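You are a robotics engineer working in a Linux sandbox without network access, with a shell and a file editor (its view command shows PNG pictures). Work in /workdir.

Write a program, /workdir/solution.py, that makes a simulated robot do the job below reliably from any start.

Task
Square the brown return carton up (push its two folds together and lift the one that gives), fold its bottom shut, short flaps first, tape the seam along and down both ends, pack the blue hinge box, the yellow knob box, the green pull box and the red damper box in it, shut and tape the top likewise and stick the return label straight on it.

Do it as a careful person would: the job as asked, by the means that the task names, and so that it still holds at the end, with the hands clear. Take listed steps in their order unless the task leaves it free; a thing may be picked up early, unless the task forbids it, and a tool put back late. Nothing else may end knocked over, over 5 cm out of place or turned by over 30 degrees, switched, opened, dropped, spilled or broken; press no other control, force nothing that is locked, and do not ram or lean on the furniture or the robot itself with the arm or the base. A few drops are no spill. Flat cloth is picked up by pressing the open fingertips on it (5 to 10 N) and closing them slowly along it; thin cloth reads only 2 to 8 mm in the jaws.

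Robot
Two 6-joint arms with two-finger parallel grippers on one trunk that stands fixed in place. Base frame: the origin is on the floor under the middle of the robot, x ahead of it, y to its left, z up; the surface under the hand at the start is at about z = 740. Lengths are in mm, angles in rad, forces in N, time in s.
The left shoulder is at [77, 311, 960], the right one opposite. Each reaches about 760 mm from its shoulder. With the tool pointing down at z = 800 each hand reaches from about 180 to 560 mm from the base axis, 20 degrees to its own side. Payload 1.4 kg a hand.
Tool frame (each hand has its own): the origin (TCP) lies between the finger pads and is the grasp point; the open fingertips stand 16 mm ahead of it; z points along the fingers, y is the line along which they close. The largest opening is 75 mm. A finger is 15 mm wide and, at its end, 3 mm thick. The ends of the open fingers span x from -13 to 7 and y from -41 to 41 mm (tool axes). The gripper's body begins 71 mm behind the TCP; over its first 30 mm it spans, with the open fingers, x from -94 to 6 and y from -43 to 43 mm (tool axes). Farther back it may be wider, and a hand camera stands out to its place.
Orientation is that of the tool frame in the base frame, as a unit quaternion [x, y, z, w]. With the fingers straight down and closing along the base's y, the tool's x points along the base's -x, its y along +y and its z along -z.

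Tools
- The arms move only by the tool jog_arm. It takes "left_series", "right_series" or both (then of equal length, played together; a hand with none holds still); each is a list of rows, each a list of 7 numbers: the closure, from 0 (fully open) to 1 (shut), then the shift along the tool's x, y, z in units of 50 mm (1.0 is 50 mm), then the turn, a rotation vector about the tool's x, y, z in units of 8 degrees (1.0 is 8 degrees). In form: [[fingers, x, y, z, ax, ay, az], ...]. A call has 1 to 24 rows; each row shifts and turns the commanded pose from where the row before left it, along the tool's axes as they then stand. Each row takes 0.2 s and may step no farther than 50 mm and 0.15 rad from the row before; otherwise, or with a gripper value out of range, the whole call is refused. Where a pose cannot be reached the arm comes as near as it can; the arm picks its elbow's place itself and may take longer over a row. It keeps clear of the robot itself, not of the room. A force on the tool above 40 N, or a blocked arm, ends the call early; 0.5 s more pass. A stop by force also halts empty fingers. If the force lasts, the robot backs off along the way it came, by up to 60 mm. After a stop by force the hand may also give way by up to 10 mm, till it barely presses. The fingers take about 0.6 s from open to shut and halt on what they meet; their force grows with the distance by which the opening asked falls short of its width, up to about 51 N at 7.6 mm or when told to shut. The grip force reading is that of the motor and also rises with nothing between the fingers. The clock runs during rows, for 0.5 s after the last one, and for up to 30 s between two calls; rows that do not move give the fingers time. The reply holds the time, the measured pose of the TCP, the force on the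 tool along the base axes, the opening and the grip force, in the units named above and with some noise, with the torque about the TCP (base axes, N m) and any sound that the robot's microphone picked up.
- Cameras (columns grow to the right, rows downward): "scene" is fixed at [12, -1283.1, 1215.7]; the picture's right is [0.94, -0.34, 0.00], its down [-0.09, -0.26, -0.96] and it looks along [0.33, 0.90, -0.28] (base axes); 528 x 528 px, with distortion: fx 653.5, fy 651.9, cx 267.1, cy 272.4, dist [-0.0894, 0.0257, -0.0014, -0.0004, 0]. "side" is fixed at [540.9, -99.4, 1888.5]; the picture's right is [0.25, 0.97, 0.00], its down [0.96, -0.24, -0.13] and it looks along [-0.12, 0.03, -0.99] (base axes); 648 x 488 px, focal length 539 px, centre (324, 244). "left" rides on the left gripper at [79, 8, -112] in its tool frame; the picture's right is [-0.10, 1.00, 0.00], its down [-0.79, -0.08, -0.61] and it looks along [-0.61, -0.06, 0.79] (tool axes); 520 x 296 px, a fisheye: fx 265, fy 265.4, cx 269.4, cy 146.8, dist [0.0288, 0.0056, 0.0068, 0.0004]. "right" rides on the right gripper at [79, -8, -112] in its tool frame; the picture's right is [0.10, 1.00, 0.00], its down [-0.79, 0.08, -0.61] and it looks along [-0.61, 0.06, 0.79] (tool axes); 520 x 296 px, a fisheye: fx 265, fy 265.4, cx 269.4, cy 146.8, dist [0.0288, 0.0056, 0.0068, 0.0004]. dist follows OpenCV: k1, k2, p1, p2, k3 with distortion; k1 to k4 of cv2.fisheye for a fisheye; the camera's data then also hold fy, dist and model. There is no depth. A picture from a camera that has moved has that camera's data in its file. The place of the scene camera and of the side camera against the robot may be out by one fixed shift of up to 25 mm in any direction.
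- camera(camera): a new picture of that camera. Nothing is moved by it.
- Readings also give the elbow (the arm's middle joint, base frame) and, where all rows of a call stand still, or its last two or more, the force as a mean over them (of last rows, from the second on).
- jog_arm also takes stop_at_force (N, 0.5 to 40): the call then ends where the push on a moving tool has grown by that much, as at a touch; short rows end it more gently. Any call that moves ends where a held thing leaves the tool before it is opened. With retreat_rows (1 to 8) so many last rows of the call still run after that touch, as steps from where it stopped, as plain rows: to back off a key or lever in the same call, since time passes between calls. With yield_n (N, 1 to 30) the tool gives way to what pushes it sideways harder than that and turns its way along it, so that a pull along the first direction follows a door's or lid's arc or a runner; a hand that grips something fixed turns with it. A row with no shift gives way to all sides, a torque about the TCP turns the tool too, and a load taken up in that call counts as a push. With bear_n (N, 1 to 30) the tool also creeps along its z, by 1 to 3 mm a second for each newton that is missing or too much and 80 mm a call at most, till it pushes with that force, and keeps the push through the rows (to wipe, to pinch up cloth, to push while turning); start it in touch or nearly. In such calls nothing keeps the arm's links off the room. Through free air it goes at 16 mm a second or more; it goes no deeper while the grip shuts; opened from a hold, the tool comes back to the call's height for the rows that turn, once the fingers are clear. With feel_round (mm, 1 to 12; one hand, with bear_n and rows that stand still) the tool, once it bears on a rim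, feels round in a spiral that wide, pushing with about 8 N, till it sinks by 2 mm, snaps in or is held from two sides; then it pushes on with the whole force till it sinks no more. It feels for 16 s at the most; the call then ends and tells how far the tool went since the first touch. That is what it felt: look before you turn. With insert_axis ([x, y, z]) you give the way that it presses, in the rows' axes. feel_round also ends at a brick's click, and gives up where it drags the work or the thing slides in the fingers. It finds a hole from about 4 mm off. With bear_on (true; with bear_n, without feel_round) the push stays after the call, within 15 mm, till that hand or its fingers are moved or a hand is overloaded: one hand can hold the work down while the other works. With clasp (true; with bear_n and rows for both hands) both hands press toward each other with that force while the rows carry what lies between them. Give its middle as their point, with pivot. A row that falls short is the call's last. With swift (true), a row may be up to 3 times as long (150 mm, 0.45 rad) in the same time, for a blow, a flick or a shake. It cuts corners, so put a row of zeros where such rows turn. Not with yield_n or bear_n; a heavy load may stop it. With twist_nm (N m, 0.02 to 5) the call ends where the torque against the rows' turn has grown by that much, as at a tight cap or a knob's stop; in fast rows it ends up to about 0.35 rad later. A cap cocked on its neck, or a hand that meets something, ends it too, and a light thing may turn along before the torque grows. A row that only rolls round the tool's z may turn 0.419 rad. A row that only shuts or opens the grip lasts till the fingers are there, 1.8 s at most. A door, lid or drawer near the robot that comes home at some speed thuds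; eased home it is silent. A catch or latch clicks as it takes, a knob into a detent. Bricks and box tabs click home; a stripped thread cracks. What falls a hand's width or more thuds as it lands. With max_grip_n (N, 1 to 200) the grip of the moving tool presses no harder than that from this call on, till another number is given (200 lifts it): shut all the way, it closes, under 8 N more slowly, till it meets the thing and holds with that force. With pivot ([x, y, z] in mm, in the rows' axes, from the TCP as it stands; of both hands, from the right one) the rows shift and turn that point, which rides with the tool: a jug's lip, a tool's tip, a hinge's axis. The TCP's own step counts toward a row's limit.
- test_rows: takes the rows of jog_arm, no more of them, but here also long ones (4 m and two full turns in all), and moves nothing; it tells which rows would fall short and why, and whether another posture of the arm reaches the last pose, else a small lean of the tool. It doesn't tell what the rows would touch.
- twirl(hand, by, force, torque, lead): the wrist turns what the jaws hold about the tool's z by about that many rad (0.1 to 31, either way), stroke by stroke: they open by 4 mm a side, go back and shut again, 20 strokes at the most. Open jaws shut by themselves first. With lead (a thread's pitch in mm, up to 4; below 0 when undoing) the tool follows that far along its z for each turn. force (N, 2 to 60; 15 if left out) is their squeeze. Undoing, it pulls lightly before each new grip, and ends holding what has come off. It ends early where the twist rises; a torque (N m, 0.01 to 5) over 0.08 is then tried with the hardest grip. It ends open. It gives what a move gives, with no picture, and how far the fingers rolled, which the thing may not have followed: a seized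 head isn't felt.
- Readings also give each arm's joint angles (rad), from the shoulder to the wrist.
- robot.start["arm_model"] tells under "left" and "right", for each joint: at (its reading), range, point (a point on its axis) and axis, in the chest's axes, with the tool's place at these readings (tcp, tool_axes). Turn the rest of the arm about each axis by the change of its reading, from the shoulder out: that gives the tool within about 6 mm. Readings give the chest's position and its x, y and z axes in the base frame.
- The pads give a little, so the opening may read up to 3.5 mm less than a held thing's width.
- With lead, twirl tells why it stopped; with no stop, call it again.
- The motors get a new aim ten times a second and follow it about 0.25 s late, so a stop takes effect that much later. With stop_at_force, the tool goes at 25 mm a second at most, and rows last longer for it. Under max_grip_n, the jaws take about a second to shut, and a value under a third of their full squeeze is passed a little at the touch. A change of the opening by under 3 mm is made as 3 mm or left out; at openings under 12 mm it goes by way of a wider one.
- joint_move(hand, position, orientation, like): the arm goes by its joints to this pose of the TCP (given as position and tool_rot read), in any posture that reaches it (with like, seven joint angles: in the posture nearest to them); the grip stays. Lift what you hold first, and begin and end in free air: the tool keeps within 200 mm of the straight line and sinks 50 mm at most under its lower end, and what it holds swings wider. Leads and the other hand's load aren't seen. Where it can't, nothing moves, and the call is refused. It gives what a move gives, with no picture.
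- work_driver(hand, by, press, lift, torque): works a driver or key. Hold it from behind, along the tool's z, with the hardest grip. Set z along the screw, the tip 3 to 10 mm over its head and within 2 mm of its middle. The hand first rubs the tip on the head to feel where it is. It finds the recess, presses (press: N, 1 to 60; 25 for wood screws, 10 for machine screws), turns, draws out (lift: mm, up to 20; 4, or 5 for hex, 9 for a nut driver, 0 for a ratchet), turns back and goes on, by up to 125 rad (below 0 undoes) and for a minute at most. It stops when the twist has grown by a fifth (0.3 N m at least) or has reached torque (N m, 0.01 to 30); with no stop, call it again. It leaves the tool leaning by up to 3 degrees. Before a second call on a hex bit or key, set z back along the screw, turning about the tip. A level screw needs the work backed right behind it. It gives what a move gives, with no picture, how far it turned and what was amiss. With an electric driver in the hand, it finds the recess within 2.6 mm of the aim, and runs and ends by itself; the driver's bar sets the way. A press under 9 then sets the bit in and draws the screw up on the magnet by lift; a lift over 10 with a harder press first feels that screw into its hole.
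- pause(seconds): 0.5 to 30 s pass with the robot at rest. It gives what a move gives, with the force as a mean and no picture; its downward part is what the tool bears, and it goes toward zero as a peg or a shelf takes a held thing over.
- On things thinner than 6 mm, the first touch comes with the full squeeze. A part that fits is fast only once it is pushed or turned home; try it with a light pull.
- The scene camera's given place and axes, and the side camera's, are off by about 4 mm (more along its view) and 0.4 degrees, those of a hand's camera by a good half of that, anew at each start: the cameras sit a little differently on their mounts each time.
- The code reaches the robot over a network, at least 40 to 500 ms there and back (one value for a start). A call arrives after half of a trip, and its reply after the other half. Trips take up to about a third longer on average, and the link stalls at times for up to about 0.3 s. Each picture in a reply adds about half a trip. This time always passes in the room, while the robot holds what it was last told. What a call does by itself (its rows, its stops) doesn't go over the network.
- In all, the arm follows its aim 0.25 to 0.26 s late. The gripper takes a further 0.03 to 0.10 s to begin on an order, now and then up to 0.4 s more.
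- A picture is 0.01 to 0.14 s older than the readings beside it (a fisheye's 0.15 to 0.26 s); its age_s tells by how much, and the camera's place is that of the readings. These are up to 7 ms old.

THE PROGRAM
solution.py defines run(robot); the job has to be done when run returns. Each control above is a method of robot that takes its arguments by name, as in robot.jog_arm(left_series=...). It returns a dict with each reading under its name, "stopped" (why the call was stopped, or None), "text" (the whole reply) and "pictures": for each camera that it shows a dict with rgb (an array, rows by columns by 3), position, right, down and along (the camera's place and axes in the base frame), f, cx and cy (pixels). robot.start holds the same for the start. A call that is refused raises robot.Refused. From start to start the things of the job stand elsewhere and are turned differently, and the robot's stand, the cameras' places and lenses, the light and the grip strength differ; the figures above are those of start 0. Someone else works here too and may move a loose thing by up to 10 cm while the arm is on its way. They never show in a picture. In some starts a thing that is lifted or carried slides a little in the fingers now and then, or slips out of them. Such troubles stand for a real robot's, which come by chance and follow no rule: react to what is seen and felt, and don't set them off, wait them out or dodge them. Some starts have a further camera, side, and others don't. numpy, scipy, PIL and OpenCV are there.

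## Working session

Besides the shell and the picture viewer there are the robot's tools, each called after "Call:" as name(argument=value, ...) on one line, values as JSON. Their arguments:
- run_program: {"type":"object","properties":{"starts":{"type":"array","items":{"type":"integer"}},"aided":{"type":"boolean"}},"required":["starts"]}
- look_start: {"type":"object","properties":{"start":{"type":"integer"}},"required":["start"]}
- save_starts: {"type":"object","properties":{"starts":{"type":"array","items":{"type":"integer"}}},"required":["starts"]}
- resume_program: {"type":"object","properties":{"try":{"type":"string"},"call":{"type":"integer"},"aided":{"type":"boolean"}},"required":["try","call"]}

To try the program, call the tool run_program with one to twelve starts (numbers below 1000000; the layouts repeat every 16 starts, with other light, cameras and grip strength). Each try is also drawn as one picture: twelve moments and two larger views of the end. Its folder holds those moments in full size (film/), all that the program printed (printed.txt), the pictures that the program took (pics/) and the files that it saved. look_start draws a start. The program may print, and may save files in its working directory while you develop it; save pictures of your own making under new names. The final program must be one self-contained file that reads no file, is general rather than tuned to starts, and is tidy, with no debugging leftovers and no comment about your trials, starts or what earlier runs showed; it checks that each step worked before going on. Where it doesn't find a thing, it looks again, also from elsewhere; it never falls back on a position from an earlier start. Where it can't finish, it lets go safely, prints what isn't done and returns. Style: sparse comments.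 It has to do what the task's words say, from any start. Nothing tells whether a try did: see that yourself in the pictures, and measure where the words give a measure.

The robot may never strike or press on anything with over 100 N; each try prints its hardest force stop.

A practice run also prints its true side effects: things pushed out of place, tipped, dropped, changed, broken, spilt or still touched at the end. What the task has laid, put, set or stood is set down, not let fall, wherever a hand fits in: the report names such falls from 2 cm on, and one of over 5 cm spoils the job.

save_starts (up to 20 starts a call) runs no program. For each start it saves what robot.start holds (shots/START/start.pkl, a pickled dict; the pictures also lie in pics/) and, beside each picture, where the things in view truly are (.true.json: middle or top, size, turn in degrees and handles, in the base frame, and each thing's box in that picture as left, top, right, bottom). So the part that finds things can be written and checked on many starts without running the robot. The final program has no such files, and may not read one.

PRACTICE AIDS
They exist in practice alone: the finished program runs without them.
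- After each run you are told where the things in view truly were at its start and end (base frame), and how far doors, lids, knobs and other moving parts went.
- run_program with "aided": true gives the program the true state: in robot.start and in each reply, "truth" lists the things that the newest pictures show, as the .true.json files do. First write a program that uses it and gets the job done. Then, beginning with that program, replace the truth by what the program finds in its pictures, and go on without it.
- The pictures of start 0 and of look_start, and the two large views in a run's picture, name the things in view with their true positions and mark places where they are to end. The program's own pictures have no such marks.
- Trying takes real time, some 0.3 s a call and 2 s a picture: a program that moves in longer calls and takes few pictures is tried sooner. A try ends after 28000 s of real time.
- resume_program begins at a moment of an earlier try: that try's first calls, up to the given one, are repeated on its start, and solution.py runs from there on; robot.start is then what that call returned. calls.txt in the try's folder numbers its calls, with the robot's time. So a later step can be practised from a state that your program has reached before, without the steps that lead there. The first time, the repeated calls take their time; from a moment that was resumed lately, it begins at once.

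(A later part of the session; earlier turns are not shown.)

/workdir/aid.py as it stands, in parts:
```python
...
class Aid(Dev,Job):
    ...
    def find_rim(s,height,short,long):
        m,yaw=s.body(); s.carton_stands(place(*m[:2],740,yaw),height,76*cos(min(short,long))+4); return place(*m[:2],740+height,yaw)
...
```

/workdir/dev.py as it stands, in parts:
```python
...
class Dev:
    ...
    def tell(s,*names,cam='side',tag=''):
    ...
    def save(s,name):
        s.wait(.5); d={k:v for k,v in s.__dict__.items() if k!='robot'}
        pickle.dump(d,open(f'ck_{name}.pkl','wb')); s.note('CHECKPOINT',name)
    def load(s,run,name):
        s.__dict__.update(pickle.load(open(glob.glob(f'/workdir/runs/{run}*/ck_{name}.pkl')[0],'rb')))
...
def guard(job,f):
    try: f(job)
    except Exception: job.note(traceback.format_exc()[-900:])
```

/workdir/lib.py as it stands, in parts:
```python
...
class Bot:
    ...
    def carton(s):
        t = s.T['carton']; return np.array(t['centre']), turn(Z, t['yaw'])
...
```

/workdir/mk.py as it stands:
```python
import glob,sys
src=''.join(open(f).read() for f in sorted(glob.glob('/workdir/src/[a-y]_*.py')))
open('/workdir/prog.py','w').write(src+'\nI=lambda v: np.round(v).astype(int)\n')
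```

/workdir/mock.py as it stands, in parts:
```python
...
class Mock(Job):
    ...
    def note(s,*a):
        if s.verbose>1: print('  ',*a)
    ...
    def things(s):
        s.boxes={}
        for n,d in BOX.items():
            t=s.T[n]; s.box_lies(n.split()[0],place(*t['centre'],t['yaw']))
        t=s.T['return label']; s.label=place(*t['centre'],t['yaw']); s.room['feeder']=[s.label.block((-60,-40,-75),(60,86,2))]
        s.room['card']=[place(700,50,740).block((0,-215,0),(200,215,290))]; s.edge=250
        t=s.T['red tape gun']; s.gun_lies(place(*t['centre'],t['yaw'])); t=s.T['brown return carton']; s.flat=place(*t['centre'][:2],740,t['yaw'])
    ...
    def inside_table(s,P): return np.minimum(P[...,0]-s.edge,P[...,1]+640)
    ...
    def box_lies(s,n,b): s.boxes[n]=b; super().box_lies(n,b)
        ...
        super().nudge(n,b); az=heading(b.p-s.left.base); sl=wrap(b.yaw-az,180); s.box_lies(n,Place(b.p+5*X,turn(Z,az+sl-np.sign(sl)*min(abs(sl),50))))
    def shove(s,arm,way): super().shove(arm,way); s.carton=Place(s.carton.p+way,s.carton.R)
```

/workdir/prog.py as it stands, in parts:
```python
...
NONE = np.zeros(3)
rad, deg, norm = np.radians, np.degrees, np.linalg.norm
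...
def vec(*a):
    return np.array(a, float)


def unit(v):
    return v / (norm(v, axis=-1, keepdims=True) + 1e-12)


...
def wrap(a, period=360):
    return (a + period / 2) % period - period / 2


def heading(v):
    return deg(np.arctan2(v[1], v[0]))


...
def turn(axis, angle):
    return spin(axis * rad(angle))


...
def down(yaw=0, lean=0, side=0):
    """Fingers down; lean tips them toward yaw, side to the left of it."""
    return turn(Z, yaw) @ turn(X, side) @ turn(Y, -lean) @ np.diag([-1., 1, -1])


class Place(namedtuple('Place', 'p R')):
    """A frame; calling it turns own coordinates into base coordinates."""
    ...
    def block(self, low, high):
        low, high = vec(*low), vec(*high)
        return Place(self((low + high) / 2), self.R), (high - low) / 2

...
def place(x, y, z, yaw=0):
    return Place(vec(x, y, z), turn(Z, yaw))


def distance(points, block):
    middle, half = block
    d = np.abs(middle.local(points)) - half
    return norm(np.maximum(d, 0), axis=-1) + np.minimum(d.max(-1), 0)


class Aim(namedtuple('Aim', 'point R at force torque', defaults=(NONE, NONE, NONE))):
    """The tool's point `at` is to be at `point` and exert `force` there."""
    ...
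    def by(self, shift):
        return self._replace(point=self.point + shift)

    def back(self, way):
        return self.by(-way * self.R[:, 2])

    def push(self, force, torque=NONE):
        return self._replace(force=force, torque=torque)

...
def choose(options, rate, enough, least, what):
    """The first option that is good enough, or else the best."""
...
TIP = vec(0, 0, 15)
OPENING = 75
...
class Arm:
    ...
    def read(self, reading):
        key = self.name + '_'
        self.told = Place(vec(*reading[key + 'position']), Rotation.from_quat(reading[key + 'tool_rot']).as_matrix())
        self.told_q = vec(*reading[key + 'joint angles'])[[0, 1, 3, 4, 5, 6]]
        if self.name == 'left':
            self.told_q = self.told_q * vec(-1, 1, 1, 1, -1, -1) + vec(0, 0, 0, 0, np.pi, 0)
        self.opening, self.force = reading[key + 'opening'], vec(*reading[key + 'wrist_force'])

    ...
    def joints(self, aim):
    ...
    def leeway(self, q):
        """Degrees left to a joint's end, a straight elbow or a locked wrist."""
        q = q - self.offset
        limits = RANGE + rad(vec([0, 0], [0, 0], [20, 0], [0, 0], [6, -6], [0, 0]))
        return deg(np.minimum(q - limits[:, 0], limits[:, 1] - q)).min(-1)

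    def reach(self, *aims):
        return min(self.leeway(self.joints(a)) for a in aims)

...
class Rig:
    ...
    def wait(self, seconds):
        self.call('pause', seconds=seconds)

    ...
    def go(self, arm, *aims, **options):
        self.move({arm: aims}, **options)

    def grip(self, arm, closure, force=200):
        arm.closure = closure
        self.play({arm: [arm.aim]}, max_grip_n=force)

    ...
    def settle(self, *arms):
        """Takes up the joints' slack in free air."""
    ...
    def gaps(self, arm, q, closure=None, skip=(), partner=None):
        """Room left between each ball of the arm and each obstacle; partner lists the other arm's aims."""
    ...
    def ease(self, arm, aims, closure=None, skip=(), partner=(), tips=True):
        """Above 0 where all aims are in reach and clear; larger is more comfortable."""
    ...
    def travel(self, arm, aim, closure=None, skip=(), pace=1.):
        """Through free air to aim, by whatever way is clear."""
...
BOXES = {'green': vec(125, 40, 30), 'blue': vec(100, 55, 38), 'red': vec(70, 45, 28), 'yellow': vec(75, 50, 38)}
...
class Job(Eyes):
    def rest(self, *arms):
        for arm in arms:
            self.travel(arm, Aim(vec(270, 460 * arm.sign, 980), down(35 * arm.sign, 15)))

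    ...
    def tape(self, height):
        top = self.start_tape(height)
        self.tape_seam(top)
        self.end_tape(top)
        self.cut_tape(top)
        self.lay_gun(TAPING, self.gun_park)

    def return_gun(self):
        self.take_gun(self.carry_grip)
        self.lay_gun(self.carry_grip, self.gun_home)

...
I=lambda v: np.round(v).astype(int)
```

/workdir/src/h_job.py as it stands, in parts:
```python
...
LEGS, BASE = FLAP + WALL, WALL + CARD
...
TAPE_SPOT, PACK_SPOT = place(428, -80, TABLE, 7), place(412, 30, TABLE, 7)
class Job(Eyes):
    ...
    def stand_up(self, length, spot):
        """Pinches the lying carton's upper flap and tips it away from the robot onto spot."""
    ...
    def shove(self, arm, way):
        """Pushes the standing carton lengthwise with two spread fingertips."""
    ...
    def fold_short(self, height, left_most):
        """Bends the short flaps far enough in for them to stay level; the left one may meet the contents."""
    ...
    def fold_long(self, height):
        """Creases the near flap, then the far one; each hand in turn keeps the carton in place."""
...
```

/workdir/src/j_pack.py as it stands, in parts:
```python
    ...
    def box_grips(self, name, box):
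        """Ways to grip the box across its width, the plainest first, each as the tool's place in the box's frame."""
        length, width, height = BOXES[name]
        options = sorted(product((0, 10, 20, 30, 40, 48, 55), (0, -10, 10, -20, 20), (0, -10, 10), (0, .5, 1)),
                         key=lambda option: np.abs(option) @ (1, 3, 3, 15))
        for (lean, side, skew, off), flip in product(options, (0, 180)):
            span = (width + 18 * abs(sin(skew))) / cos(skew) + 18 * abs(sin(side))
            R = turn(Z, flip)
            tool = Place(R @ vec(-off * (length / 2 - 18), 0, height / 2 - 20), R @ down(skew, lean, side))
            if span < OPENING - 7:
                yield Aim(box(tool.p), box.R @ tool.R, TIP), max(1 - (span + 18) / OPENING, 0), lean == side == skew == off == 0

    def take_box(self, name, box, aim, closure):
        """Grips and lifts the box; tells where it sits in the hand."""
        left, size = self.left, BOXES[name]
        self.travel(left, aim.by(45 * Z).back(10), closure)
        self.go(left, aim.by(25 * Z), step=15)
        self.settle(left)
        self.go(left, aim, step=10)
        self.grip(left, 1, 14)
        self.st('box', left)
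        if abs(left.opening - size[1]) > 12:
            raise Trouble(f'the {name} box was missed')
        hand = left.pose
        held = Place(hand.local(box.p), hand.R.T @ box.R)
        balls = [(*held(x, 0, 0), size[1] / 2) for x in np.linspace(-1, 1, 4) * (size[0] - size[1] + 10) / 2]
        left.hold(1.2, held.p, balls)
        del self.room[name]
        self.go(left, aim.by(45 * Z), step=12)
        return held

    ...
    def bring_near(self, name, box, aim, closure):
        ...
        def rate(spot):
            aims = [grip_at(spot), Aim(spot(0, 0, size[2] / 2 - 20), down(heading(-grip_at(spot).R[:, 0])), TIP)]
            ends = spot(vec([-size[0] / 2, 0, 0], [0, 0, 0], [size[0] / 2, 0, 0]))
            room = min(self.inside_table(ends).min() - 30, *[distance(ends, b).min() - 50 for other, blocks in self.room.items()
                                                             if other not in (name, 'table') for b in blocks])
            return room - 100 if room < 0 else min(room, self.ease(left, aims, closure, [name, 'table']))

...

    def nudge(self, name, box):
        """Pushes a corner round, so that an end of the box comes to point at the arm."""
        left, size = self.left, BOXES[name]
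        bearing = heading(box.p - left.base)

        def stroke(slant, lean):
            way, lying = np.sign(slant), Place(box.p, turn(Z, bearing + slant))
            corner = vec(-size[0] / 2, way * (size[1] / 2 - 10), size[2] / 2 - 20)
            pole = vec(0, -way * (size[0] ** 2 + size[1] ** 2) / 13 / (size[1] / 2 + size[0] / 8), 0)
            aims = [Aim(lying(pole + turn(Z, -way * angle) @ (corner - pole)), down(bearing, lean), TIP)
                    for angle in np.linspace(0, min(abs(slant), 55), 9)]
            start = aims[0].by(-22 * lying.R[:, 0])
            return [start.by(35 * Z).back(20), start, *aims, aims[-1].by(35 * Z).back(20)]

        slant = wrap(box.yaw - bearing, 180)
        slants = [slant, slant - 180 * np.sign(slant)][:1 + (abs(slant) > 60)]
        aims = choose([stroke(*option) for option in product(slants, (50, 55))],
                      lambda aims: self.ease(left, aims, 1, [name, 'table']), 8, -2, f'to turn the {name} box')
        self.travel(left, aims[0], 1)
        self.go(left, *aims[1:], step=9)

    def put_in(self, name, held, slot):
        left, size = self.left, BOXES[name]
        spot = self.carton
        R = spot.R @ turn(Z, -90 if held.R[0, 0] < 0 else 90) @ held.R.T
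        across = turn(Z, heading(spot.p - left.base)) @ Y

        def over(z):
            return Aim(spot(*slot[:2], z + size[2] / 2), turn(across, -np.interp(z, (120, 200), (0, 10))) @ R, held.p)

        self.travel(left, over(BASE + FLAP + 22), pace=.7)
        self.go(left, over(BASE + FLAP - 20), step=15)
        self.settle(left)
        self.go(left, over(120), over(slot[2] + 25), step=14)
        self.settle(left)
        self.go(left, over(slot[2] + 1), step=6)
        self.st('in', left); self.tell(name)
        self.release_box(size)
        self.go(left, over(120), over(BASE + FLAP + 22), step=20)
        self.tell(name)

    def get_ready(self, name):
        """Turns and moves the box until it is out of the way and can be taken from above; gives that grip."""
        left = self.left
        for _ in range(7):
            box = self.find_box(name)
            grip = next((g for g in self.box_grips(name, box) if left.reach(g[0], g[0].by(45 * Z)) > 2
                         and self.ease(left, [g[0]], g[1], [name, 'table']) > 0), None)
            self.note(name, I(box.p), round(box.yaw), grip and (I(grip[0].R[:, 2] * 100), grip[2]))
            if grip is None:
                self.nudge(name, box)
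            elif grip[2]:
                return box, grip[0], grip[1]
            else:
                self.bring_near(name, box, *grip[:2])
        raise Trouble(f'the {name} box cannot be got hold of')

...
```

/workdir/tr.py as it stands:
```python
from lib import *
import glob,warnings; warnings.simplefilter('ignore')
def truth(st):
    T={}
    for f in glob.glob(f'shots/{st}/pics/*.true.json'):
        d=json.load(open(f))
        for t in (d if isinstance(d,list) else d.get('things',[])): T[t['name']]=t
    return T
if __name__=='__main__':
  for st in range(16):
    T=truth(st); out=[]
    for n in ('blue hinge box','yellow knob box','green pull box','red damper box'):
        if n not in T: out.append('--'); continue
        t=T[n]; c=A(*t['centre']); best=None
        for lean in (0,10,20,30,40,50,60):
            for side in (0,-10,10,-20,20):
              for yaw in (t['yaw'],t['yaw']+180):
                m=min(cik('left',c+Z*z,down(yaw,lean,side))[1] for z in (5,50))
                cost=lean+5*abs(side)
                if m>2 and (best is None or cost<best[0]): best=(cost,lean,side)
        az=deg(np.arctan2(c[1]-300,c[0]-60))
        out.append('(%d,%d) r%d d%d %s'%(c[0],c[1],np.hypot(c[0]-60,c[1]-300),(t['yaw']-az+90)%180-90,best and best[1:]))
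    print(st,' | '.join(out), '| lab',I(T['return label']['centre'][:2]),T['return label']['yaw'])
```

```bash
cd /workdir; python3 - <<'E'
s=open('src/j_pack.py').read()
a=s.index("    def nudge("); b=s.index("    def put_in(")
s=s[:a]+'''    def rake(self, name, box):
        """Hooks the fingertips over the box's far edge and draws it nearer."""
        left, size = self.left, BOXES[name]
        bearing = heading(box.p - left.base)
        slant = wrap(box.yaw + 90 - bearing, 180)
        across, toward = turn(Z, bearing + slant) @ X, turn(Z, bearing + slant / 2) @ -X

        def stroke(lean, part, beyond):
            R = down(bearing + part * slant, lean)
            hook = Aim(box.p + across * (size[1] / 2 + beyond) + Z * (size[2] / 2 - beyond / np.tan(rad(lean))), R, vec(7, 0, 16))
            drawn = hook.by(toward * way).push(-2 * Z)
            return [hook.by(25 * Z + 25 * toward), hook.by(12 * Z), hook.push(-2 * Z), drawn, drawn.push(NONE).by(40 * Z)]

        way = choose((100, 70, 40), lambda way: self.box_room(name, Place(box.p + toward * way, box.R)), 5, -10,
                     f'to draw the {name} box nearer')
        aims = choose([stroke(*option) for option in product((45, 50, 55, 60, 64), (1, .5, 0), (16, 12))],
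                      lambda aims: self.ease(left, aims, .6, [name], tips=False), 4, -6, f'to get at the {name} box')
        self.note('rake', way, I(aims[0].R[:, 2] * 100))
        self.travel(left, aims[0], .6)
        self.go(left, aims[1], step=10)
        self.settle(left)
        self.go(left, *aims[2:], step=9)

'''+s[b:]
s=s.replace("self.nudge(","self.rake(")
a=s.index("            ends = spot(vec("); b=s.index("            return room - 100")
s=s[:a]+"            room = self.box_room(name, spot) - 20\n"+s[b:]
s=s.replace("    def take_box(",'''    def box_room(self, name, box):
        """How freely the box would lie there."""
        length, width, _ = BOXES[name]
        spine = box(np.outer((-1, 0, 1), X) * (length - width + 10) / 2)
        blocks = [b for other, blocks in self.room.items() if other not in (name, 'table', 'robot') for b in blocks]
        return min(self.inside_table(spine).min(), *[distance(spine, b).min() for b in blocks]) - width / 2

    def take_box(''')
open('src/j_pack.py','w').write(s)
s=open('mock.py').read()
a=s.index("    def nudge"); b=s.index("    def shove")
s=s[:a]+"    def rake(s,n,b):\n        super().rake(n,b); s.box_lies(n,Place(s.left.aim.point*(1,1,0)+b.p*Z-40*unit((b.p-s.left.base)*(1,1,0)),b.R))\n"+s[b:]
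s=s.replace("place(700,50,740)","place(790,50,740)")
open('mock.py','w').write(s)
E
python3 mk.py; cat > t.py <<'E'
from mock import *
for st in map(int,sys.argv[1:]):
  print('--',st); b=Mock(st); b.things(); b.room.pop('card'); b.verbose=0; b.note=lambda *a: print('  ',*a)
  try:
    b.rest(*b.arms); b.room['carton']=[b.flat.block((-112,-128,0),(262,128,12))]
    for n in BOXES: b.get_ready(n)
  except Trouble as e: print('TROUBLE',e,[f.name for f in traceback.extract_tb(e.__traceback__)][1:])
E
time python3 t.py 12 1 6 14 | sed 's/array//; s/  */ /g'
```

```text
-- 12
 green [685 58 755] -119 None
 rake 70 [ 72 -40 -57]
 green [616 85 755] -119 (([ 30, -17, -94]), False)
 green [398 423 755] -160 (([ 0, 0, -100]), True)
 blue [457 318 759] 5 (([ 0, 0, -100]), True)
 red [673 280 754] -76 (([ 33, 8, -94]), False)
 red [458 530 754] -150 (([ 0, 0, -100]), True)
 yellow [555 435 759] 135 (([ 0, 0, -100]), True)
-- 1
 green [523 512 755] -48 (([ 0, 0, -100]), True)
 blue [502 345 759] 64 (([ 0, 0, -100]), True)
 red [682 186 754] 134 (([ 45, -46, -77]), False)
 red [395 359 754] -170 (([ 0, 0, -100]), True)
 yellow [750 413 759] 97 None
TROUBLE no room or reach to get at the yellow box ['get_ready', 'rake', 'rake', 'choose']
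-- 6
 green [488 476 755] 85 (([ 0, 0, -100]), True)
 blue [695 253 759] -84 (([ 42, -40, -81]), False)
 blue [412 596 759] 40 (([ 0, 0, -100]), True)
 red [632 503 754] 7 (([ 50, 6, -87]), False)
 red [324 677 754] 55 (([ 0, 0, -100]), True)
 yellow [387 462 759] 8 (([ 0, 0, -100]), True)
-- 14
 green [617 329 755] -30 (([ 30, -17, -94]), False)
 green [492 457 755] 20 (([ 0, 0, -100]), True)
 blue [371 365 759] -2 (([ 0, 0, -100]), True)
 red [679 219 754] 100 (([ 34, 6, -94]), False)
 red [355 470 754] 30 (([ 0, 0, -100]), True)
 yellow [491 294 759] 118 (([ 0, 0, -100]), True)
real	0m2.120s
user	0m2.002s
sys	0m0.155s
```

Call:
resume_program(try="069_start12", call=265, aided=true)

```text
start 12: the program ran to its end; ended at 501 s after 40 calls; force stops 0; side effects: rc dampers is still touched; picture: runs/074_start12/film.png
truly, at the start (base frame, mm): brown return carton middle [430.0, 133.0, 742.0], turned -94.0 degrees; blue hinge box middle [457.0, 318.0, 759.0], turned 5.0 degrees; brown return carton inside top [386.0, 137.0, 818.0], turned -94.0 degrees; yellow knob box middle [555.0, 435.0, 759.0], turned 135.0 degrees; green pull box middle [685.0, 58.0, 755.0], turned -119.0 degrees; red damper box middle [673.0, 280.0, 754.0], turned -76.0 degrees; return label middle [547.0, -405.0, 815.0], turned -90.0 degrees; brown return carton back bottom flap middle [330.0, -9.0, 751.0], turned to 0.0 degrees (shut 90.0, open 0.0); brown return carton back wall middle [418.0, -16.0, 751.0], turned to 178.0 degrees (shut 90.0, open 0.0); brown return carton left bottom flap middle [348.0, 175.0, 748.0], turned to 0.0 degrees (shut 90.0, open 0.0); brown return carton left wall middle [433.0, 168.0, 748.0], turned to 2.0 degrees (shut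 90.0, open 0.0); brown return carton front bottom flap middle [341.0, 140.0, 742.0], turned to 0.0 degrees (shut 90.0, open 0.0); brown return carton back top flap middle [507.0, -23.0, 751.0], turned to 0.0 degrees (shut 90.0, open 0.0); brown return carton left top flap middle [517.0, 162.0, 748.0], turned to 0.0 degrees (shut 90.0, open 0.0); brown return carton front top flap middle [519.0, 126.0, 742.0], turned to 0.0 degrees (shut 90.0, open 0.0); red tape gun middle [545.0, -205.0, 769.0], turned 24.0 degrees
truly, at the end (base frame, mm): brown return carton middle [347.0, -99.0, 866.0], turned -85.0 degrees; blue hinge box middle [457.0, 318.0, 759.0], turned 5.0 degrees; brown return carton inside top [424.0, -93.0, 911.0], turned -85.0 degrees; yellow knob box middle [555.0, 435.0, 759.0], turned 135.0 degrees; green pull box middle [403.0, 425.0, 755.0], turned -159.0 degrees; red damper box middle [703.0, 286.0, 754.0], turned -75.0 degrees; return label middle [547.0, -405.0, 815.0], turned -90.0 degrees; red tape gun middle [395.0, -404.0, 769.0], turned -80.0 degrees; brown return carton right wall middle [433.0, -201.0, 866.0], turned to 91.9 degrees (shut 90.0, open 0.0); brown return carton right top flap middle [433.0, -201.0, 782.0], turned to 0.0 degrees (shut 90.0, open 0.0); brown return carton right bottom flap middle [428.0, -164.0, 910.0], turned to 94.4 degrees (shut 90.0, open 0.0); label feeder middle [573.0, -404.0, 777.0], turned -90.0 degrees; brown return carton front top flap middle [348.0, -99.0, 778.0], turned to 1.0 degrees (shut 90.0, open 0.0); brown return carton front bottom flap middle [385.0, -96.0, 917.0], turned to 90.4 degrees (shut 90.0, open 0.0); brown return carton back bottom flap middle [462.0, -84.0, 917.0], turned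 to 90.4 degrees (shut 90.0, open 0.0); brown return carton back wall middle [500.0, -81.0, 866.0], turned to 88.1 degrees (shut 90.0, open 0.0)
truly, parts that move: brown return carton back bottom flap turns from 90 (shut) to 0 (open) degrees: 0 at the start, 0 to 90.4 on the way, 90.4 at the end; brown return carton back wall turns from 90 (shut) to 0 (open) degrees: 178 at the start, 88.1 to 178 on the way, 88.1 at the end; brown return carton left bottom flap turns from 90 (shut) to 0 (open) degrees: 0 at the start, 0 to 94.1 on the way, 94.1 at the end; brown return carton left wall turns from 90 (shut) to 0 (open) degrees: 2 at the start, 2 to 91.9 on the way, 91.9 at the end; brown return carton front bottom flap turns from 90 (shut) to 0 (open) degrees: 0 at the start, 0 to 90.4 on the way, 90.4 at the end; brown return carton back top flap turns from 90 (shut) to 0 (open) degrees: 0 at the start, 0 to 1.2 on the way, 1.2 at the end; brown return carton left top flap turns from 90 (shut) to 0 (open) degrees: 0 at the start, 0 to 0 on the way, -0 at the end; brown return carton front top flap turns from 90 (shut) to 0 (open) degrees: 0 at the start, 0 to 1 on the way, 1 at the end
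```

```bash
cd /workdir; ./ll
```

```text
[266 442s] carton [336 -99 866] yaw -85 | bt 1 ft 1 lw 92 rw 92
[275 442s] green [674 58 755] -119 None
[275 442s] rake 100 [67 -37 -64]
[281 460s] carton [336 -99 866] yaw -85 | bt 1 ft 1 lw 92 rw 92
[282 460s] green [584 97 755] -119 (array([15, -8, -98]), False)
[288 474s] box l [581 99 738] miss [3 -2 12] [0 -1 -1] F [0 0 2] o 41
[294 485s] carton [336 -99 866] yaw -85 | bt 1 ft 1 lw 92 rw 92
[295 485s] green [392 425 755] -159 (array([0, 0, -100]), True)
[296 485s] carton [336 -99 866] yaw -85 | bt 1 ft 1 lw 92 rw 92
[297 485s] blue [446 318 759] 5 (array([0, 0, -100]), True)
[298 485s] carton [336 -99 866] yaw -85 | bt 1 ft 1 lw 92 rw 92
[299 485s] red [662 280 754] -76 (array([33, 8, -94]), False)
[305 501s] box l [669 277 758] miss [-7 3 -10] [1 2 1] F [1 0 2] o 0
[305 501s] Traceback (most recent call last):
 File "/workdir/dev.py", line 50, in guard
 try: f(job)
 File "solution.py", line 9, in main
 for n in BOXES: b.get_ready(n)
 File "/workdir/prog.py", line 983, in get_ready
 self.bring_near(name, box, *grip[:2])
 File "/workdir/prog.py", line 920, in bring_near
 self.take_box(name, box, aim, closure)
 File "/workdir/prog.py", line 890, in take_box
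 raise Trouble(f'the {name} box was missed')
prog.Trouble: the red box was missed
```

```bash
cd /workdir; python3 - <<'E'
s=open('src/j_pack.py').read()
a=s.index("        options = sorted("); b=s.index("    def box_room(")
s=s[:a]+'''        options = sorted(product((0, 10, 20, 30, 40, 48), (0, -8, 8), (0, .5)), key=lambda option: np.abs(option) @ (1, 4, 15))
        for (lean, side, off), flip in product(options, (0, 180)):
            R = turn(Z, flip)
            tip = R @ vec(-off * (length / 2 - 18), 0, max(height / 2 - 20, 9 + abs(side) / 2 - height / 2))
            yield Aim(box(tip), box.R @ R @ down(0, lean, side), TIP), max(1 - (width + 20) / OPENING, 0), lean == side == off == 0

'''+s[b:]
s=s.replace('''        self.go(left, aim.by(25 * Z), step=15)
        self.settle(left)
        self.go(left, aim, step=10)
''','''        self.go(left, aim.by(16 * Z).back(14), step=15)
        self.settle(left)
        self.st('over', left)
        self.go(left, aim, step=10)
        self.st('down', left)
''')
open('src/j_pack.py','w').write(s)
E
python3 mk.py; python3 t.py 12 1 6 14 5 2 | sed 's/array//; s/  */ /g'; cat > t2.py <<'E'
from mock import *
b=Mock(1); b.things(); L=b.left; box=b.boxes['yellow']; az=heading(box.p-L.base)
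for lean in (55,60,64,68):
  for beyond in (16,12,8):
    a=Aim(box.p+turn(Z,az)@X*(25+beyond)+Z*(19-beyond/np.tan(rad(lean))),down(az,lean),vec(7,0,16)); q=L.joints(a); g=b.gaps(L,q,.6,['yellow','card'])
    print(lean,beyond,round(L.leeway(q)),I(deg(q)),round(g.min()),g.min(1).argmin(),round(L.reach(a.by(12*Z))))
E
python3 t2.py
```

```text
-- 12
 green [685 58 755] -119 None
 rake 70 [ 72 -40 -57]
 green [616 85 755] -119 None
TROUBLE no room or reach to draw the green box nearer ['get_ready', 'rake', 'rake', 'choose']
-- 1
 green [523 512 755] -48 (([ 0, 0, -100]), True)
 blue [502 345 759] 64 (([ 0, 0, -100]), True)
 red [682 186 754] 134 (([ 45, -46, -77]), False)
 red [395 359 754] -170 (([ 0, 0, -100]), True)
 yellow [750 413 759] 97 None
TROUBLE no room or reach to get at the yellow box ['get_ready', 'rake', 'rake', 'choose']
-- 6
 green [488 476 755] 85 (([ 0, 0, -100]), True)
 blue [695 253 759] -84 None
 rake 100 [ 70 7 -71]
 blue [594 259 759] -84 (([ 14, 1, -99]), False)
 blue [382 570 759] -140 (([ 0, 0, -100]), True)
 red [632 503 754] 7 (([ 50, 6, -87]), False)
 red [324 677 754] 55 (([ 0, 0, -100]), True)
 yellow [387 462 759] 8 (([ 0, 0, -100]), True)
-- 14
 green [617 329 755] -30 (([ 30, -17, -94]), False)
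 green [492 457 755] 20 (([ 0, 0, -100]), True)
 blue [371 365 759] -2 (([ 0, 0, -100]), True)
 red [679 219 754] 100 None
 rake 40 [ 70 12 -71]
 red [637 230 754] 100 (([ 21, -47, -86]), False)
 red [355 470 754] -150 (([ 0, 0, -100]), True)
 yellow [491 294 759] 118 (([ 0, 0, -100]), True)
-- 5
 green [653 244 755] 67 None
TROUBLE no room or reach to draw the green box nearer ['get_ready', 'rake', 'rake', 'choose']
-- 2
 green [677 343 755] -7 (([ 50, -6, -87]), False)
 green [518 340 755] 5 (([ 0, 0, -100]), True)
 blue [693 468 759] -124 (([ 42, 62, -67]), False)
 blue [385 625 759] -135 (([ 0, 0, -100]), True)
 red [432 487 754] 161 (([ 0, 0, -100]), True)
 yellow [566 566 759] 174 (([ 50, -5, -87]), False)
 yellow [388 388 759] -165 (([ 0, 0, -100]), True)
55 16 -8 [ 9 90 14 21 90  0] 25 33 -8
55 12 -8 [ 9 90 14 21 90  0] 27 33 -8
55 8 -8 [ 9 90 14 21 90  0] 30 33 -8
60 16 -8 [ 9 92 14 14 90  0] 13 33 -8
60 12 -8 [ 9 92 14 14 90  0] 15 33 -8
60 8 -4 [ 9 90 18 13 90  0] 18 33 -3
64 16 4 [ 9 87 26  2 90  0] 4 33 5
64 12 11 [ 9 84 33 -1 90  0] 5 33 12
64 8 16 [ 9 81 38 -3 90  0] 7 33 16
68 16 17 [  9  83  39 -10  90   0] -6 33 18
68 12 21 [  9  81  43 -12  90   0] -4 33 22
68 8 24 [  9  79  46 -13  90   0] -3 33 25
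```

```bash
cd /workdir; python3 - <<'E'
s=open('src/j_pack.py').read()
a=s.index("        def stroke("); b=s.index("        self.note('rake'")
s=s[:a]+'''        def stroke(way, lean, part):
            hook = Aim(box.p + across * (size[1] / 2 + 14) + Z * (size[2] / 2 - 14 / np.tan(rad(lean))),
                       down(bearing + part * slant, lean), vec(7, 0, 16))
            drawn = hook.by(toward * way)._replace(R=down(bearing + part * slant, max(lean - way / 5, 45)))
            return [hook.by(25 * Z + 25 * toward), hook.by(12 * Z), hook.push(-2 * Z), drawn.push(-2 * Z), drawn.by(40 * Z)]

        def rate(option):
            room = self.box_room(name, Place(box.p + toward * option[0], box.R))
            return min(room + 5, self.ease(left, stroke(*option), .6, [name], tips=False))

        aims = stroke(*choose(product((100, 70, 40), (45, 50, 55, 60, 64), (1, .5, 0)), rate, 3, -6, f'to draw the {name} box nearer'))
'''+s[b:].replace("'rake', way,","'rake', round(norm(aims[3].point - aims[2].point)),")
open('src/j_pack.py','w').write(s)
E
python3 mk.py; sed -i "s/b.room\['carton'\]=.*/b.carton_stands(TAPE_SPOT,LEGS,4); b.room.pop('gun'); b.room['work']=[PACK_SPOT.block((-100,-130,0),(100,170,1))]/" t.py;  python3 t.py 12 1 6 14 5 8 | sed 's/array//; s/  */ /g'
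```

```text
-- 12
 green [685 58 755] -119 None
 rake 100 [ 72 -40 -57]
 green [587 98 755] -119 (([ 12, -7, -99]), False)
 green [398 423 755] 20 (([ 0, 0, -100]), True)
 blue [457 318 759] 5 (([ 0, 0, -100]), True)
 red [673 280 754] -76 None
 rake 100 [ 69 17 -71]
 red [569 280 754] -76 (([ 0, 0, -100]), True)
 yellow [555 435 759] 135 (([ 0, 0, -100]), True)
-- 1
 green [523 512 755] -48 (([ 0, 0, -100]), True)
 blue [502 345 759] 64 (([ 0, 0, -100]), True)
 red [682 186 754] 134 (([ 45, -46, -77]), False)
 red [399 270 754] 175 (([ 0, 0, -100]), True)
 yellow [750 413 759] 97 None
 rake 100 [ 89 11 -44]
 yellow [650 397 759] 97 None
 rake 70 [ 70 9 -71]
 yellow [580 385 759] 97 (([ 17, -32, -93]), False)
 yellow [436 437 759] -160 (([ 0, 0, -100]), True)
-- 6
 green [488 476 755] 85 (([ 0, 0, -100]), True)
 blue [695 253 759] -84 None
 rake 100 [ 71 1 -71]
 blue [596 259 759] -84 (([ 14, 1, -99]), False)
 blue [520 300 759] 180 (([ 0, 0, -100]), True)
 red [632 503 754] 7 (([ 50, 6, -87]), False)
 red [412 596 754] 40 (([ 0, 0, -100]), True)
 yellow [387 462 759] 8 (([ 0, 0, -100]), True)
-- 14
 green [617 329 755] -30 (([ 30, -17, -94]), False)
 green [492 457 755] 20 (([ 0, 0, -100]), True)
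 blue [371 365 759] -2 (([ 0, 0, -100]), True)
 red [679 219 754] 100 None
 rake 100 [ 70 12 -71]
 red [575 228 754] 100 (([ 0, 0, -100]), True)
 yellow [491 294 759] 118 (([ 0, 0, -100]), True)
-- 5
 green [653 244 755] 67 None
 rake 100 [ 65 -28 -71]
 green [548 259 755] 67 (([ 0, 0, -100]), True)
 blue [472 442 759] 97 (([ 0, 0, -100]), True)
 red [328 497 754] -33 (([ 0, 0, -100]), True)
 yellow [338 335 759] 26 (([ 0, 0, -100]), True)
-- 8
 green [541 288 755] 21 (([ 0, 0, -100]), True)
 blue [233 290 759] 31 (([ 0, 0, -100]), True)
 red [639 393 754] -53 (([ 45, -59, -67]), False)
 red [477 495 754] 25 (([ 0, 0, -100]), True)
 yellow [366 355 759] 124 (([ 0, 0, -100]), True)
```

Call:
resume_program(try="069_start12", call=265, aided=true)

```text
start 12: the program ran to its end; ended at 714 s after 167 calls; force stops 0; side effects: none; picture: runs/075_start12/film.png
truly, at the start (base frame, mm): brown return carton middle [430.0, 133.0, 742.0], turned -94.0 degrees; blue hinge box middle [457.0, 318.0, 759.0], turned 5.0 degrees; brown return carton inside top [386.0, 137.0, 818.0], turned -94.0 degrees; yellow knob box middle [555.0, 435.0, 759.0], turned 135.0 degrees; green pull box middle [685.0, 58.0, 755.0], turned -119.0 degrees; red damper box middle [673.0, 280.0, 754.0], turned -76.0 degrees; return label middle [547.0, -405.0, 815.0], turned -90.0 degrees; brown return carton back bottom flap middle [330.0, -9.0, 751.0], turned to 0.0 degrees (shut 90.0, open 0.0); brown return carton back wall middle [418.0, -16.0, 751.0], turned to 178.0 degrees (shut 90.0, open 0.0); brown return carton left bottom flap middle [348.0, 175.0, 748.0], turned to 0.0 degrees (shut 90.0, open 0.0); brown return carton left wall middle [433.0, 168.0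, 748.0], turned to 2.0 degrees (shut 90.0, open 0.0); brown return carton front bottom flap middle [341.0, 140.0, 742.0], turned to 0.0 degrees (shut 90.0, open 0.0); brown return carton back top flap middle [507.0, -23.0, 751.0], turned to 0.0 degrees (shut 90.0, open 0.0); brown return carton left top flap middle [517.0, 162.0, 748.0], turned to 0.0 degrees (shut 90.0, open 0.0); brown return carton front top flap middle [519.0, 126.0, 742.0], turned to 0.0 degrees (shut 90.0, open 0.0); red tape gun middle [545.0, -205.0, 769.0], turned 24.0 degrees
truly, at the end (base frame, mm): brown return carton middle [500.0, 51.0, 792.0], turned -79.0 degrees; blue hinge box middle [443.0, 53.0, 766.0], turned -80.0 degrees; yellow knob box middle [445.0, 66.0, 804.0], turned -79.0 degrees; green pull box middle [386.0, 42.0, 762.0], turned -80.0 degrees; red damper box middle [393.0, 42.0, 795.0], turned -78.0 degrees; return label middle [547.0, -405.0, 815.0], turned -90.0 degrees; brown return carton front top flap middle [501.0, 51.0, 881.0], turned to -1.5 degrees (shut 90.0, open 0.0); brown return carton left top flap middle [403.0, 150.0, 877.0], turned to -1.3 degrees (shut 90.0, open 0.0); brown return carton back top flap middle [347.0, 27.0, 881.0], turned to -1.5 degrees (shut 90.0, open 0.0); brown return carton right top flap middle [445.0, -71.0, 877.0], turned to -0.0 degrees (shut 90.0, open 0.0); brown return carton left wall middle [403.0, 149.0, 792.0], turned to 91.9 degrees (shut 90.0, open 0.0); brown return carton back wall middle [348.0, 28.0, 792.0], turned to 88.1 degrees (shut 90.0, open 0.0); brown return carton right wall middle [445.0, -71.0, 792.0], turned to 91.9 degrees (shut 90.0, open 0.0); brown return carton left bottom flap middle [409.0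, 112.0, 746.0], turned to 89.9 degrees (shut 90.0, open 0.0); brown return carton back bottom flap middle [386.0, 35.0, 742.0], turned to 90.2 degrees (shut 90.0, open 0.0); brown return carton right bottom flap middle [439.0, -33.0, 746.0], turned to 89.9 degrees (shut 90.0, open 0.0)
truly, parts that move: brown return carton back bottom flap turns from 90 (shut) to 0 (open) degrees: 0 at the start, 0 to 90.4 on the way, 90.2 at the end; brown return carton back wall turns from 90 (shut) to 0 (open) degrees: 178 at the start, 88.1 to 178 on the way, 88.1 at the end; brown return carton left bottom flap turns from 90 (shut) to 0 (open) degrees: 0 at the start, 0 to 94.1 on the way, 89.9 at the end; brown return carton left wall turns from 90 (shut) to 0 (open) degrees: 2 at the start, 2 to 91.9 on the way, 91.9 at the end; brown return carton front bottom flap turns from 90 (shut) to 0 (open) degrees: 0 at the start, 0 to 90.4 on the way, 90.2 at the end; brown return carton back top flap turns from 90 (shut) to 0 (open) degrees: 0 at the start, -3.1 to 1.3 on the way, -1.5 at the end; brown return carton left top flap turns from 90 (shut) to 0 (open) degrees: 0 at the start, -4.5 to 0 on the way, -1.3 at the end; brown return carton front top flap turns from 90 (shut) to 0 (open) degrees: 0 at the start, -6.1 to 1 on the way, -1.5 at the end
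```

```bash
cd /workdir; ./ll | grep -v '] carton.*| bt 1 ft 1 lw 92 rw 92$'
```

```text
[275 442s] green [674 58 755] -119 None
[275 442s] rake 100 [67 -37 -64]
[282 460s] green [587 96 755] -119 (array([12, -7, -99]), False)
[286 469s] over l [589 95 791] miss [-3 2 -8] [1 1 0] F [-3 1 1] o 60
[287 470s] down l [587 96 758] miss [0 0 -5] [0 1 0] F [-1 1 0] o 60
[288 473s] box l [585 97 750] miss [2 -1 3] [0 0 0] F [-2 2 0] o 41
[296 486s] green [401 425 755] 21 (array([0, 0, -100]), True)
[298 486s] blue [446 318 759] 5 (array([0, 0, -100]), True)
[300 486s] red [662 280 754] -76 None
[300 486s] rake 100 [69 17 -71]
[307 501s] red [566 272 754] -75 (array([0, 0, -100]), True)
[309 501s] yellow [544 435 759] 135 (array([0, 0, -100]), True)
[310 504s] CHECKPOINT ready
[315 514s] clamp l [356 20 888] miss [-1 -1 -3] [1 0 0] F [-2 9 1] o 0
[315 514s] clamp r [373 -205 885] miss [2 -2 0] [-1 -1 0] F [1 -10 -1] o 0
[316 514s] carton [336 -93 866] yaw -87 | bt 1 lw 92 rw 92
[318 519s] carton [258 -100 908] yaw -86 tilt 106 | bt 1 lw 92 rw 92
[320 525s] carton [476 -79 900] yaw -84 tilt 178 | bt 1 lw 92 rw 92
[323 532s] CHECKPOINT lying
[324 532s] carton [482 -80 895] yaw -85 tilt 180 | bt 1 lw 92 rw 92
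[328 543s] pinched r [390 -115 912] miss [-1 -1 -5] [-1 1 0] F [-1 0 1] o 3
[334 558s] carton [491 38 792] yaw -83 | bt 1 lw 92 rw 92
[335 560s] CHECKPOINT open
[336 560s] carton [491 38 792] yaw -83 | bt 1 lw 92 rw 92
[339 560s] green [401 425 755] 21 (array([0, 0, -100]), True)
[343 567s] over l [400 424 779] miss [1 1 1] [0 0 0] F [-2 0 0] o 60
[344 569s] down l [401 425 751] miss [0 0 -1] [0 0 0] F [-1 0 1] o 60
[345 571s] box l [401 423 749] miss [0 2 1] [0 0 0] F [0 0 1] o 39
[355 590s] in l [381 43 763] miss [2 -2 -3] [-1 0 0] F [0 0 2] o 39
[356 590s] carton [487 41 792] yaw -84 | lt -2 lw 92 rw 92 | green pull box [382 41 763] -82.0 1
[359 595s] carton [483 41 792] yaw -84 | lt -2 lw 92 rw 92 | green pull box [378 42 762] -83.0 0
[360 597s] CHECKPOINT green
[361 597s] carton [483 41 792] yaw -84 | lt -2 lw 92 rw 92
[364 597s] blue [446 318 759] 5 (array([0, 0, -100]), True)
[367 606s] over l [445 318 788] miss [1 0 0] [0 0 0] F [0 0 0] o 75
[368 607s] down l [446 318 760] miss [0 0 -2] [0 1 0] F [-2 0 1] o 75
[369 610s] box l [443 316 756] miss [3 2 2] [0 0 0] F [0 1 1] o 54
[378 627s] in l [433 54 771] miss [-1 -1 -8] [0 1 0] F [0 0 0] o 54
[379 627s] carton [488 48 792] yaw -82 | ft -2 lt -4 lw 92 rw 92 | blue hinge box [435 53 769] -83.0 2
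[382 632s] carton [492 49 792] yaw -82 | ft -2 lt -1 lw 92 rw 92 | blue hinge box [435 54 766] -83.0 0
[383 634s] CHECKPOINT blue
[384 634s] carton [492 49 792] yaw -82 | ft -2 lt -1 lw 92 rw 92
[387 634s] red [566 272 754] -75 (array([0, 0, -100]), True)
[391 643s] over l [564 272 778] miss [2 0 1] [0 0 0] F [-1 0 1] o 66
[392 644s] down l [564 272 746] miss [2 0 3] [0 0 0] F [0 0 1] o 66
[393 647s] box l [561 273 737] miss [5 -1 12] [0 -1 0] F [2 -1 1] o 44
[402 662s] in l [388 49 819] miss [-3 2 -30] [1 1 0] F [-2 0 12] o 44
[403 662s] carton [492 49 792] yaw -82 | bt -3 ft -1 lt -1 lw 92 rw 92 | red damper box [388 45 797] -81.0 4
[406 666s] carton [484 50 792] yaw -81 | bt -2 ft -1 lt -1 lw 92 rw 92 | red damper box [384 44 796] -82.0 12
[407 668s] CHECKPOINT red
[408 668s] carton [484 50 792] yaw -81 | bt -2 ft -1 lt -1 lw 92 rw 92
[411 668s] yellow [544 435 759] 135 (array([0, 0, -100]), True)
[415 681s] over l [544 434 787] miss [0 1 1] [0 0 0] F [-2 -1 0] o 70
[416 682s] down l [545 435 761] miss [-1 0 -3] [0 0 0] F [-2 0 1] o 70
[417 685s] box l [542 434 756] miss [2 1 2] [0 0 0] F [-1 0 1] o 49
[427 707s] in l [431 61 806] miss [3 -2 -5] [0 0 0] F [0 0 2] o 49
[428 707s] carton [485 50 792] yaw -81 | bt -2 ft -2 lt -1 lw 92 rw 92 | yellow knob box [432 66 805] -81.0 1
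[431 712s] carton [489 51 792] yaw -79 | bt -2 ft -2 lt -1 lw 92 rw 92 | yellow knob box [434 66 804] -79.0 0
[432 713s] CHECKPOINT yellow
```

```bash
cd /workdir
python3 - <<'E'
s=open('src/j_pack.py').read()
s=s.replace('''        R = spot.R @ turn(Z, -90 if held.R[0, 0] < 0 else 90) @ held.R.T
''','''        R = spot.R @ turn(Y, -6 * np.sign(slot[0])) @ turn(X, 3) @ turn(Z, -90 if held.R[0, 0] < 0 else 90) @ held.R.T
''').replace("FLAP + 22","FLAP + 35")
open('src/j_pack.py','w').write(s)
s=open('src/h_job.py').read()
import re
s=re.sub(r"SLOTS = .*\n","SLOTS = {'green': (-31, 12, 7), 'blue': (29, 12, 7), 'red': (-31, 12, 37), 'yellow': (29, 12, 45)}\n",s)
open('src/h_job.py','w').write(s)
E
python3 mk.py; cat > solution.py <<'E'
import sys; sys.path.insert(0,'/workdir')
from aid import *
def main(b):
    b.load('075','yellow'); L,R=b.arms
    a=Aim(vec(560,330,800),down(-75),TIP); b.travel(L,a.by(30*Z),0); b.settle(L); b.st('over',L); b.go(L,a,step=10); b.st('down',L)
    b.wait(3); b.st('wait',L); b.grip(L,.5,14); b.st('half',L); b.grip(L,1,14); b.st('shut',L); b.wait(3); b.st('wait',L)
    b.find_rim(BASE,0,0)
    b.shove(L,TAPE_SPOT.p-b.carton.p); b.tell(); b.save('shoved')
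    b.fold_short(BASE,100); b.save('short'); b.fold_long(BASE); b.save('long'); b.tape(BASE); b.save('taped')
    b.find_rim(BASE,90,90); b.shove(R,b.carton.R@vec(0,130,0)); b.find_rim(BASE,90,90); b.return_gun(); b.tell('red tape gun'); b.rest(L,R); b.save('gun')
def run(robot): guard(Aid(robot),main)
E
```

```text
(no output)
```

Call:
resume_program(try="075_start12", call=432, aided=true)

```text
start 12: the program ran to its end; ended at 1078 s after 241 calls; force stops 0; side effects: rc dampers was dropped, not set down; red damper box was let fall 8 cm into its place; picture: runs/076_start12/film.png
truly, at the start (base frame, mm): brown return carton middle [430.0, 133.0, 742.0], turned -94.0 degrees; blue hinge box middle [457.0, 318.0, 759.0], turned 5.0 degrees; brown return carton inside top [386.0, 137.0, 818.0], turned -94.0 degrees; yellow knob box middle [555.0, 435.0, 759.0], turned 135.0 degrees; green pull box middle [685.0, 58.0, 755.0], turned -119.0 degrees; red damper box middle [673.0, 280.0, 754.0], turned -76.0 degrees; return label middle [547.0, -405.0, 815.0], turned -90.0 degrees; brown return carton back bottom flap middle [330.0, -9.0, 751.0], turned to 0.0 degrees (shut 90.0, open 0.0); brown return carton back wall middle [418.0, -16.0, 751.0], turned to 178.0 degrees (shut 90.0, open 0.0); brown return carton left bottom flap middle [348.0, 175.0, 748.0], turned to 0.0 degrees (shut 90.0, open 0.0); brown return carton left wall middle [433.0, 168.0, 748.0], turned to 2.0 degrees (shut 90.0, open 0.0); brown return carton front bottom flap middle [341.0, 140.0, 742.0], turned to 0.0 degrees (shut 90.0, open 0.0); brown return carton back top flap middle [507.0, -23.0, 751.0], turned to 0.0 degrees (shut 90.0, open 0.0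); brown return carton left top flap middle [517.0, 162.0, 748.0], turned to 0.0 degrees (shut 90.0, open 0.0); brown return carton front top flap middle [519.0, 126.0, 742.0], turned to 0.0 degrees (shut 90.0, open 0.0); red tape gun middle [545.0, -205.0, 769.0], turned 24.0 degrees
truly, at the end (base frame, mm): brown return carton middle [491.0, 59.0, 792.0], turned -77.0 degrees; blue hinge box middle [437.0, 61.0, 765.0], turned -79.0 degrees; brown return carton inside top [417.0, 42.0, 748.0], turned -77.0 degrees; yellow knob box middle [555.0, 435.0, 759.0], turned 135.0 degrees; red damper box middle [584.0, 229.0, 754.0], turned -55.0 degrees; return label middle [547.0, -405.0, 815.0], turned -90.0 degrees; label feeder middle [573.0, -404.0, 777.0], turned -90.0 degrees; brown return carton left wall middle [391.0, 149.0, 792.0], turned to 88.9 degrees (shut 90.0, open 0.0); brown return carton left top flap middle [401.0, 112.0, 841.0], turned to 87.9 degrees (shut 90.0, open 0.0); red tape gun middle [543.0, -200.0, 769.0], turned 25.0 degrees
truly, parts that move: brown return carton back bottom flap turns from 90 (shut) to 0 (open) degrees: 0 at the start, 0 to 90.4 on the way, 90 at the end; brown return carton back wall turns from 90 (shut) to 0 (open) degrees: 178 at the start, 88.1 to 178 on the way, 91.1 at the end; brown return carton left bottom flap turns from 90 (shut) to 0 (open) degrees: 0 at the start, 0 to 94.1 on the way, 89.8 at the end; brown return carton left wall turns from 90 (shut) to 0 (open) degrees: 2 at the start, 2 to 91.9 on the way, 88.9 at the end; brown return carton front bottom flap turns from 90 (shut) to 0 (open) degrees: 0 at the start, 0 to 90.4 on the way, 90 at the end; brown return carton back top flap turns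 from 90 (shut) to 0 (open) degrees: 0 at the start, -0.7 to 90.3 on the way, 53.1 at the end; brown return carton left top flap turns from 90 (shut) to 0 (open) degrees: 0 at the start, -6.9 to 100 on the way, 87.9 at the end; brown return carton front top flap turns from 90 (shut) to 0 (open) degrees: 0 at the start, -6.1 to 90.3 on the way, 52.2 at the end
```

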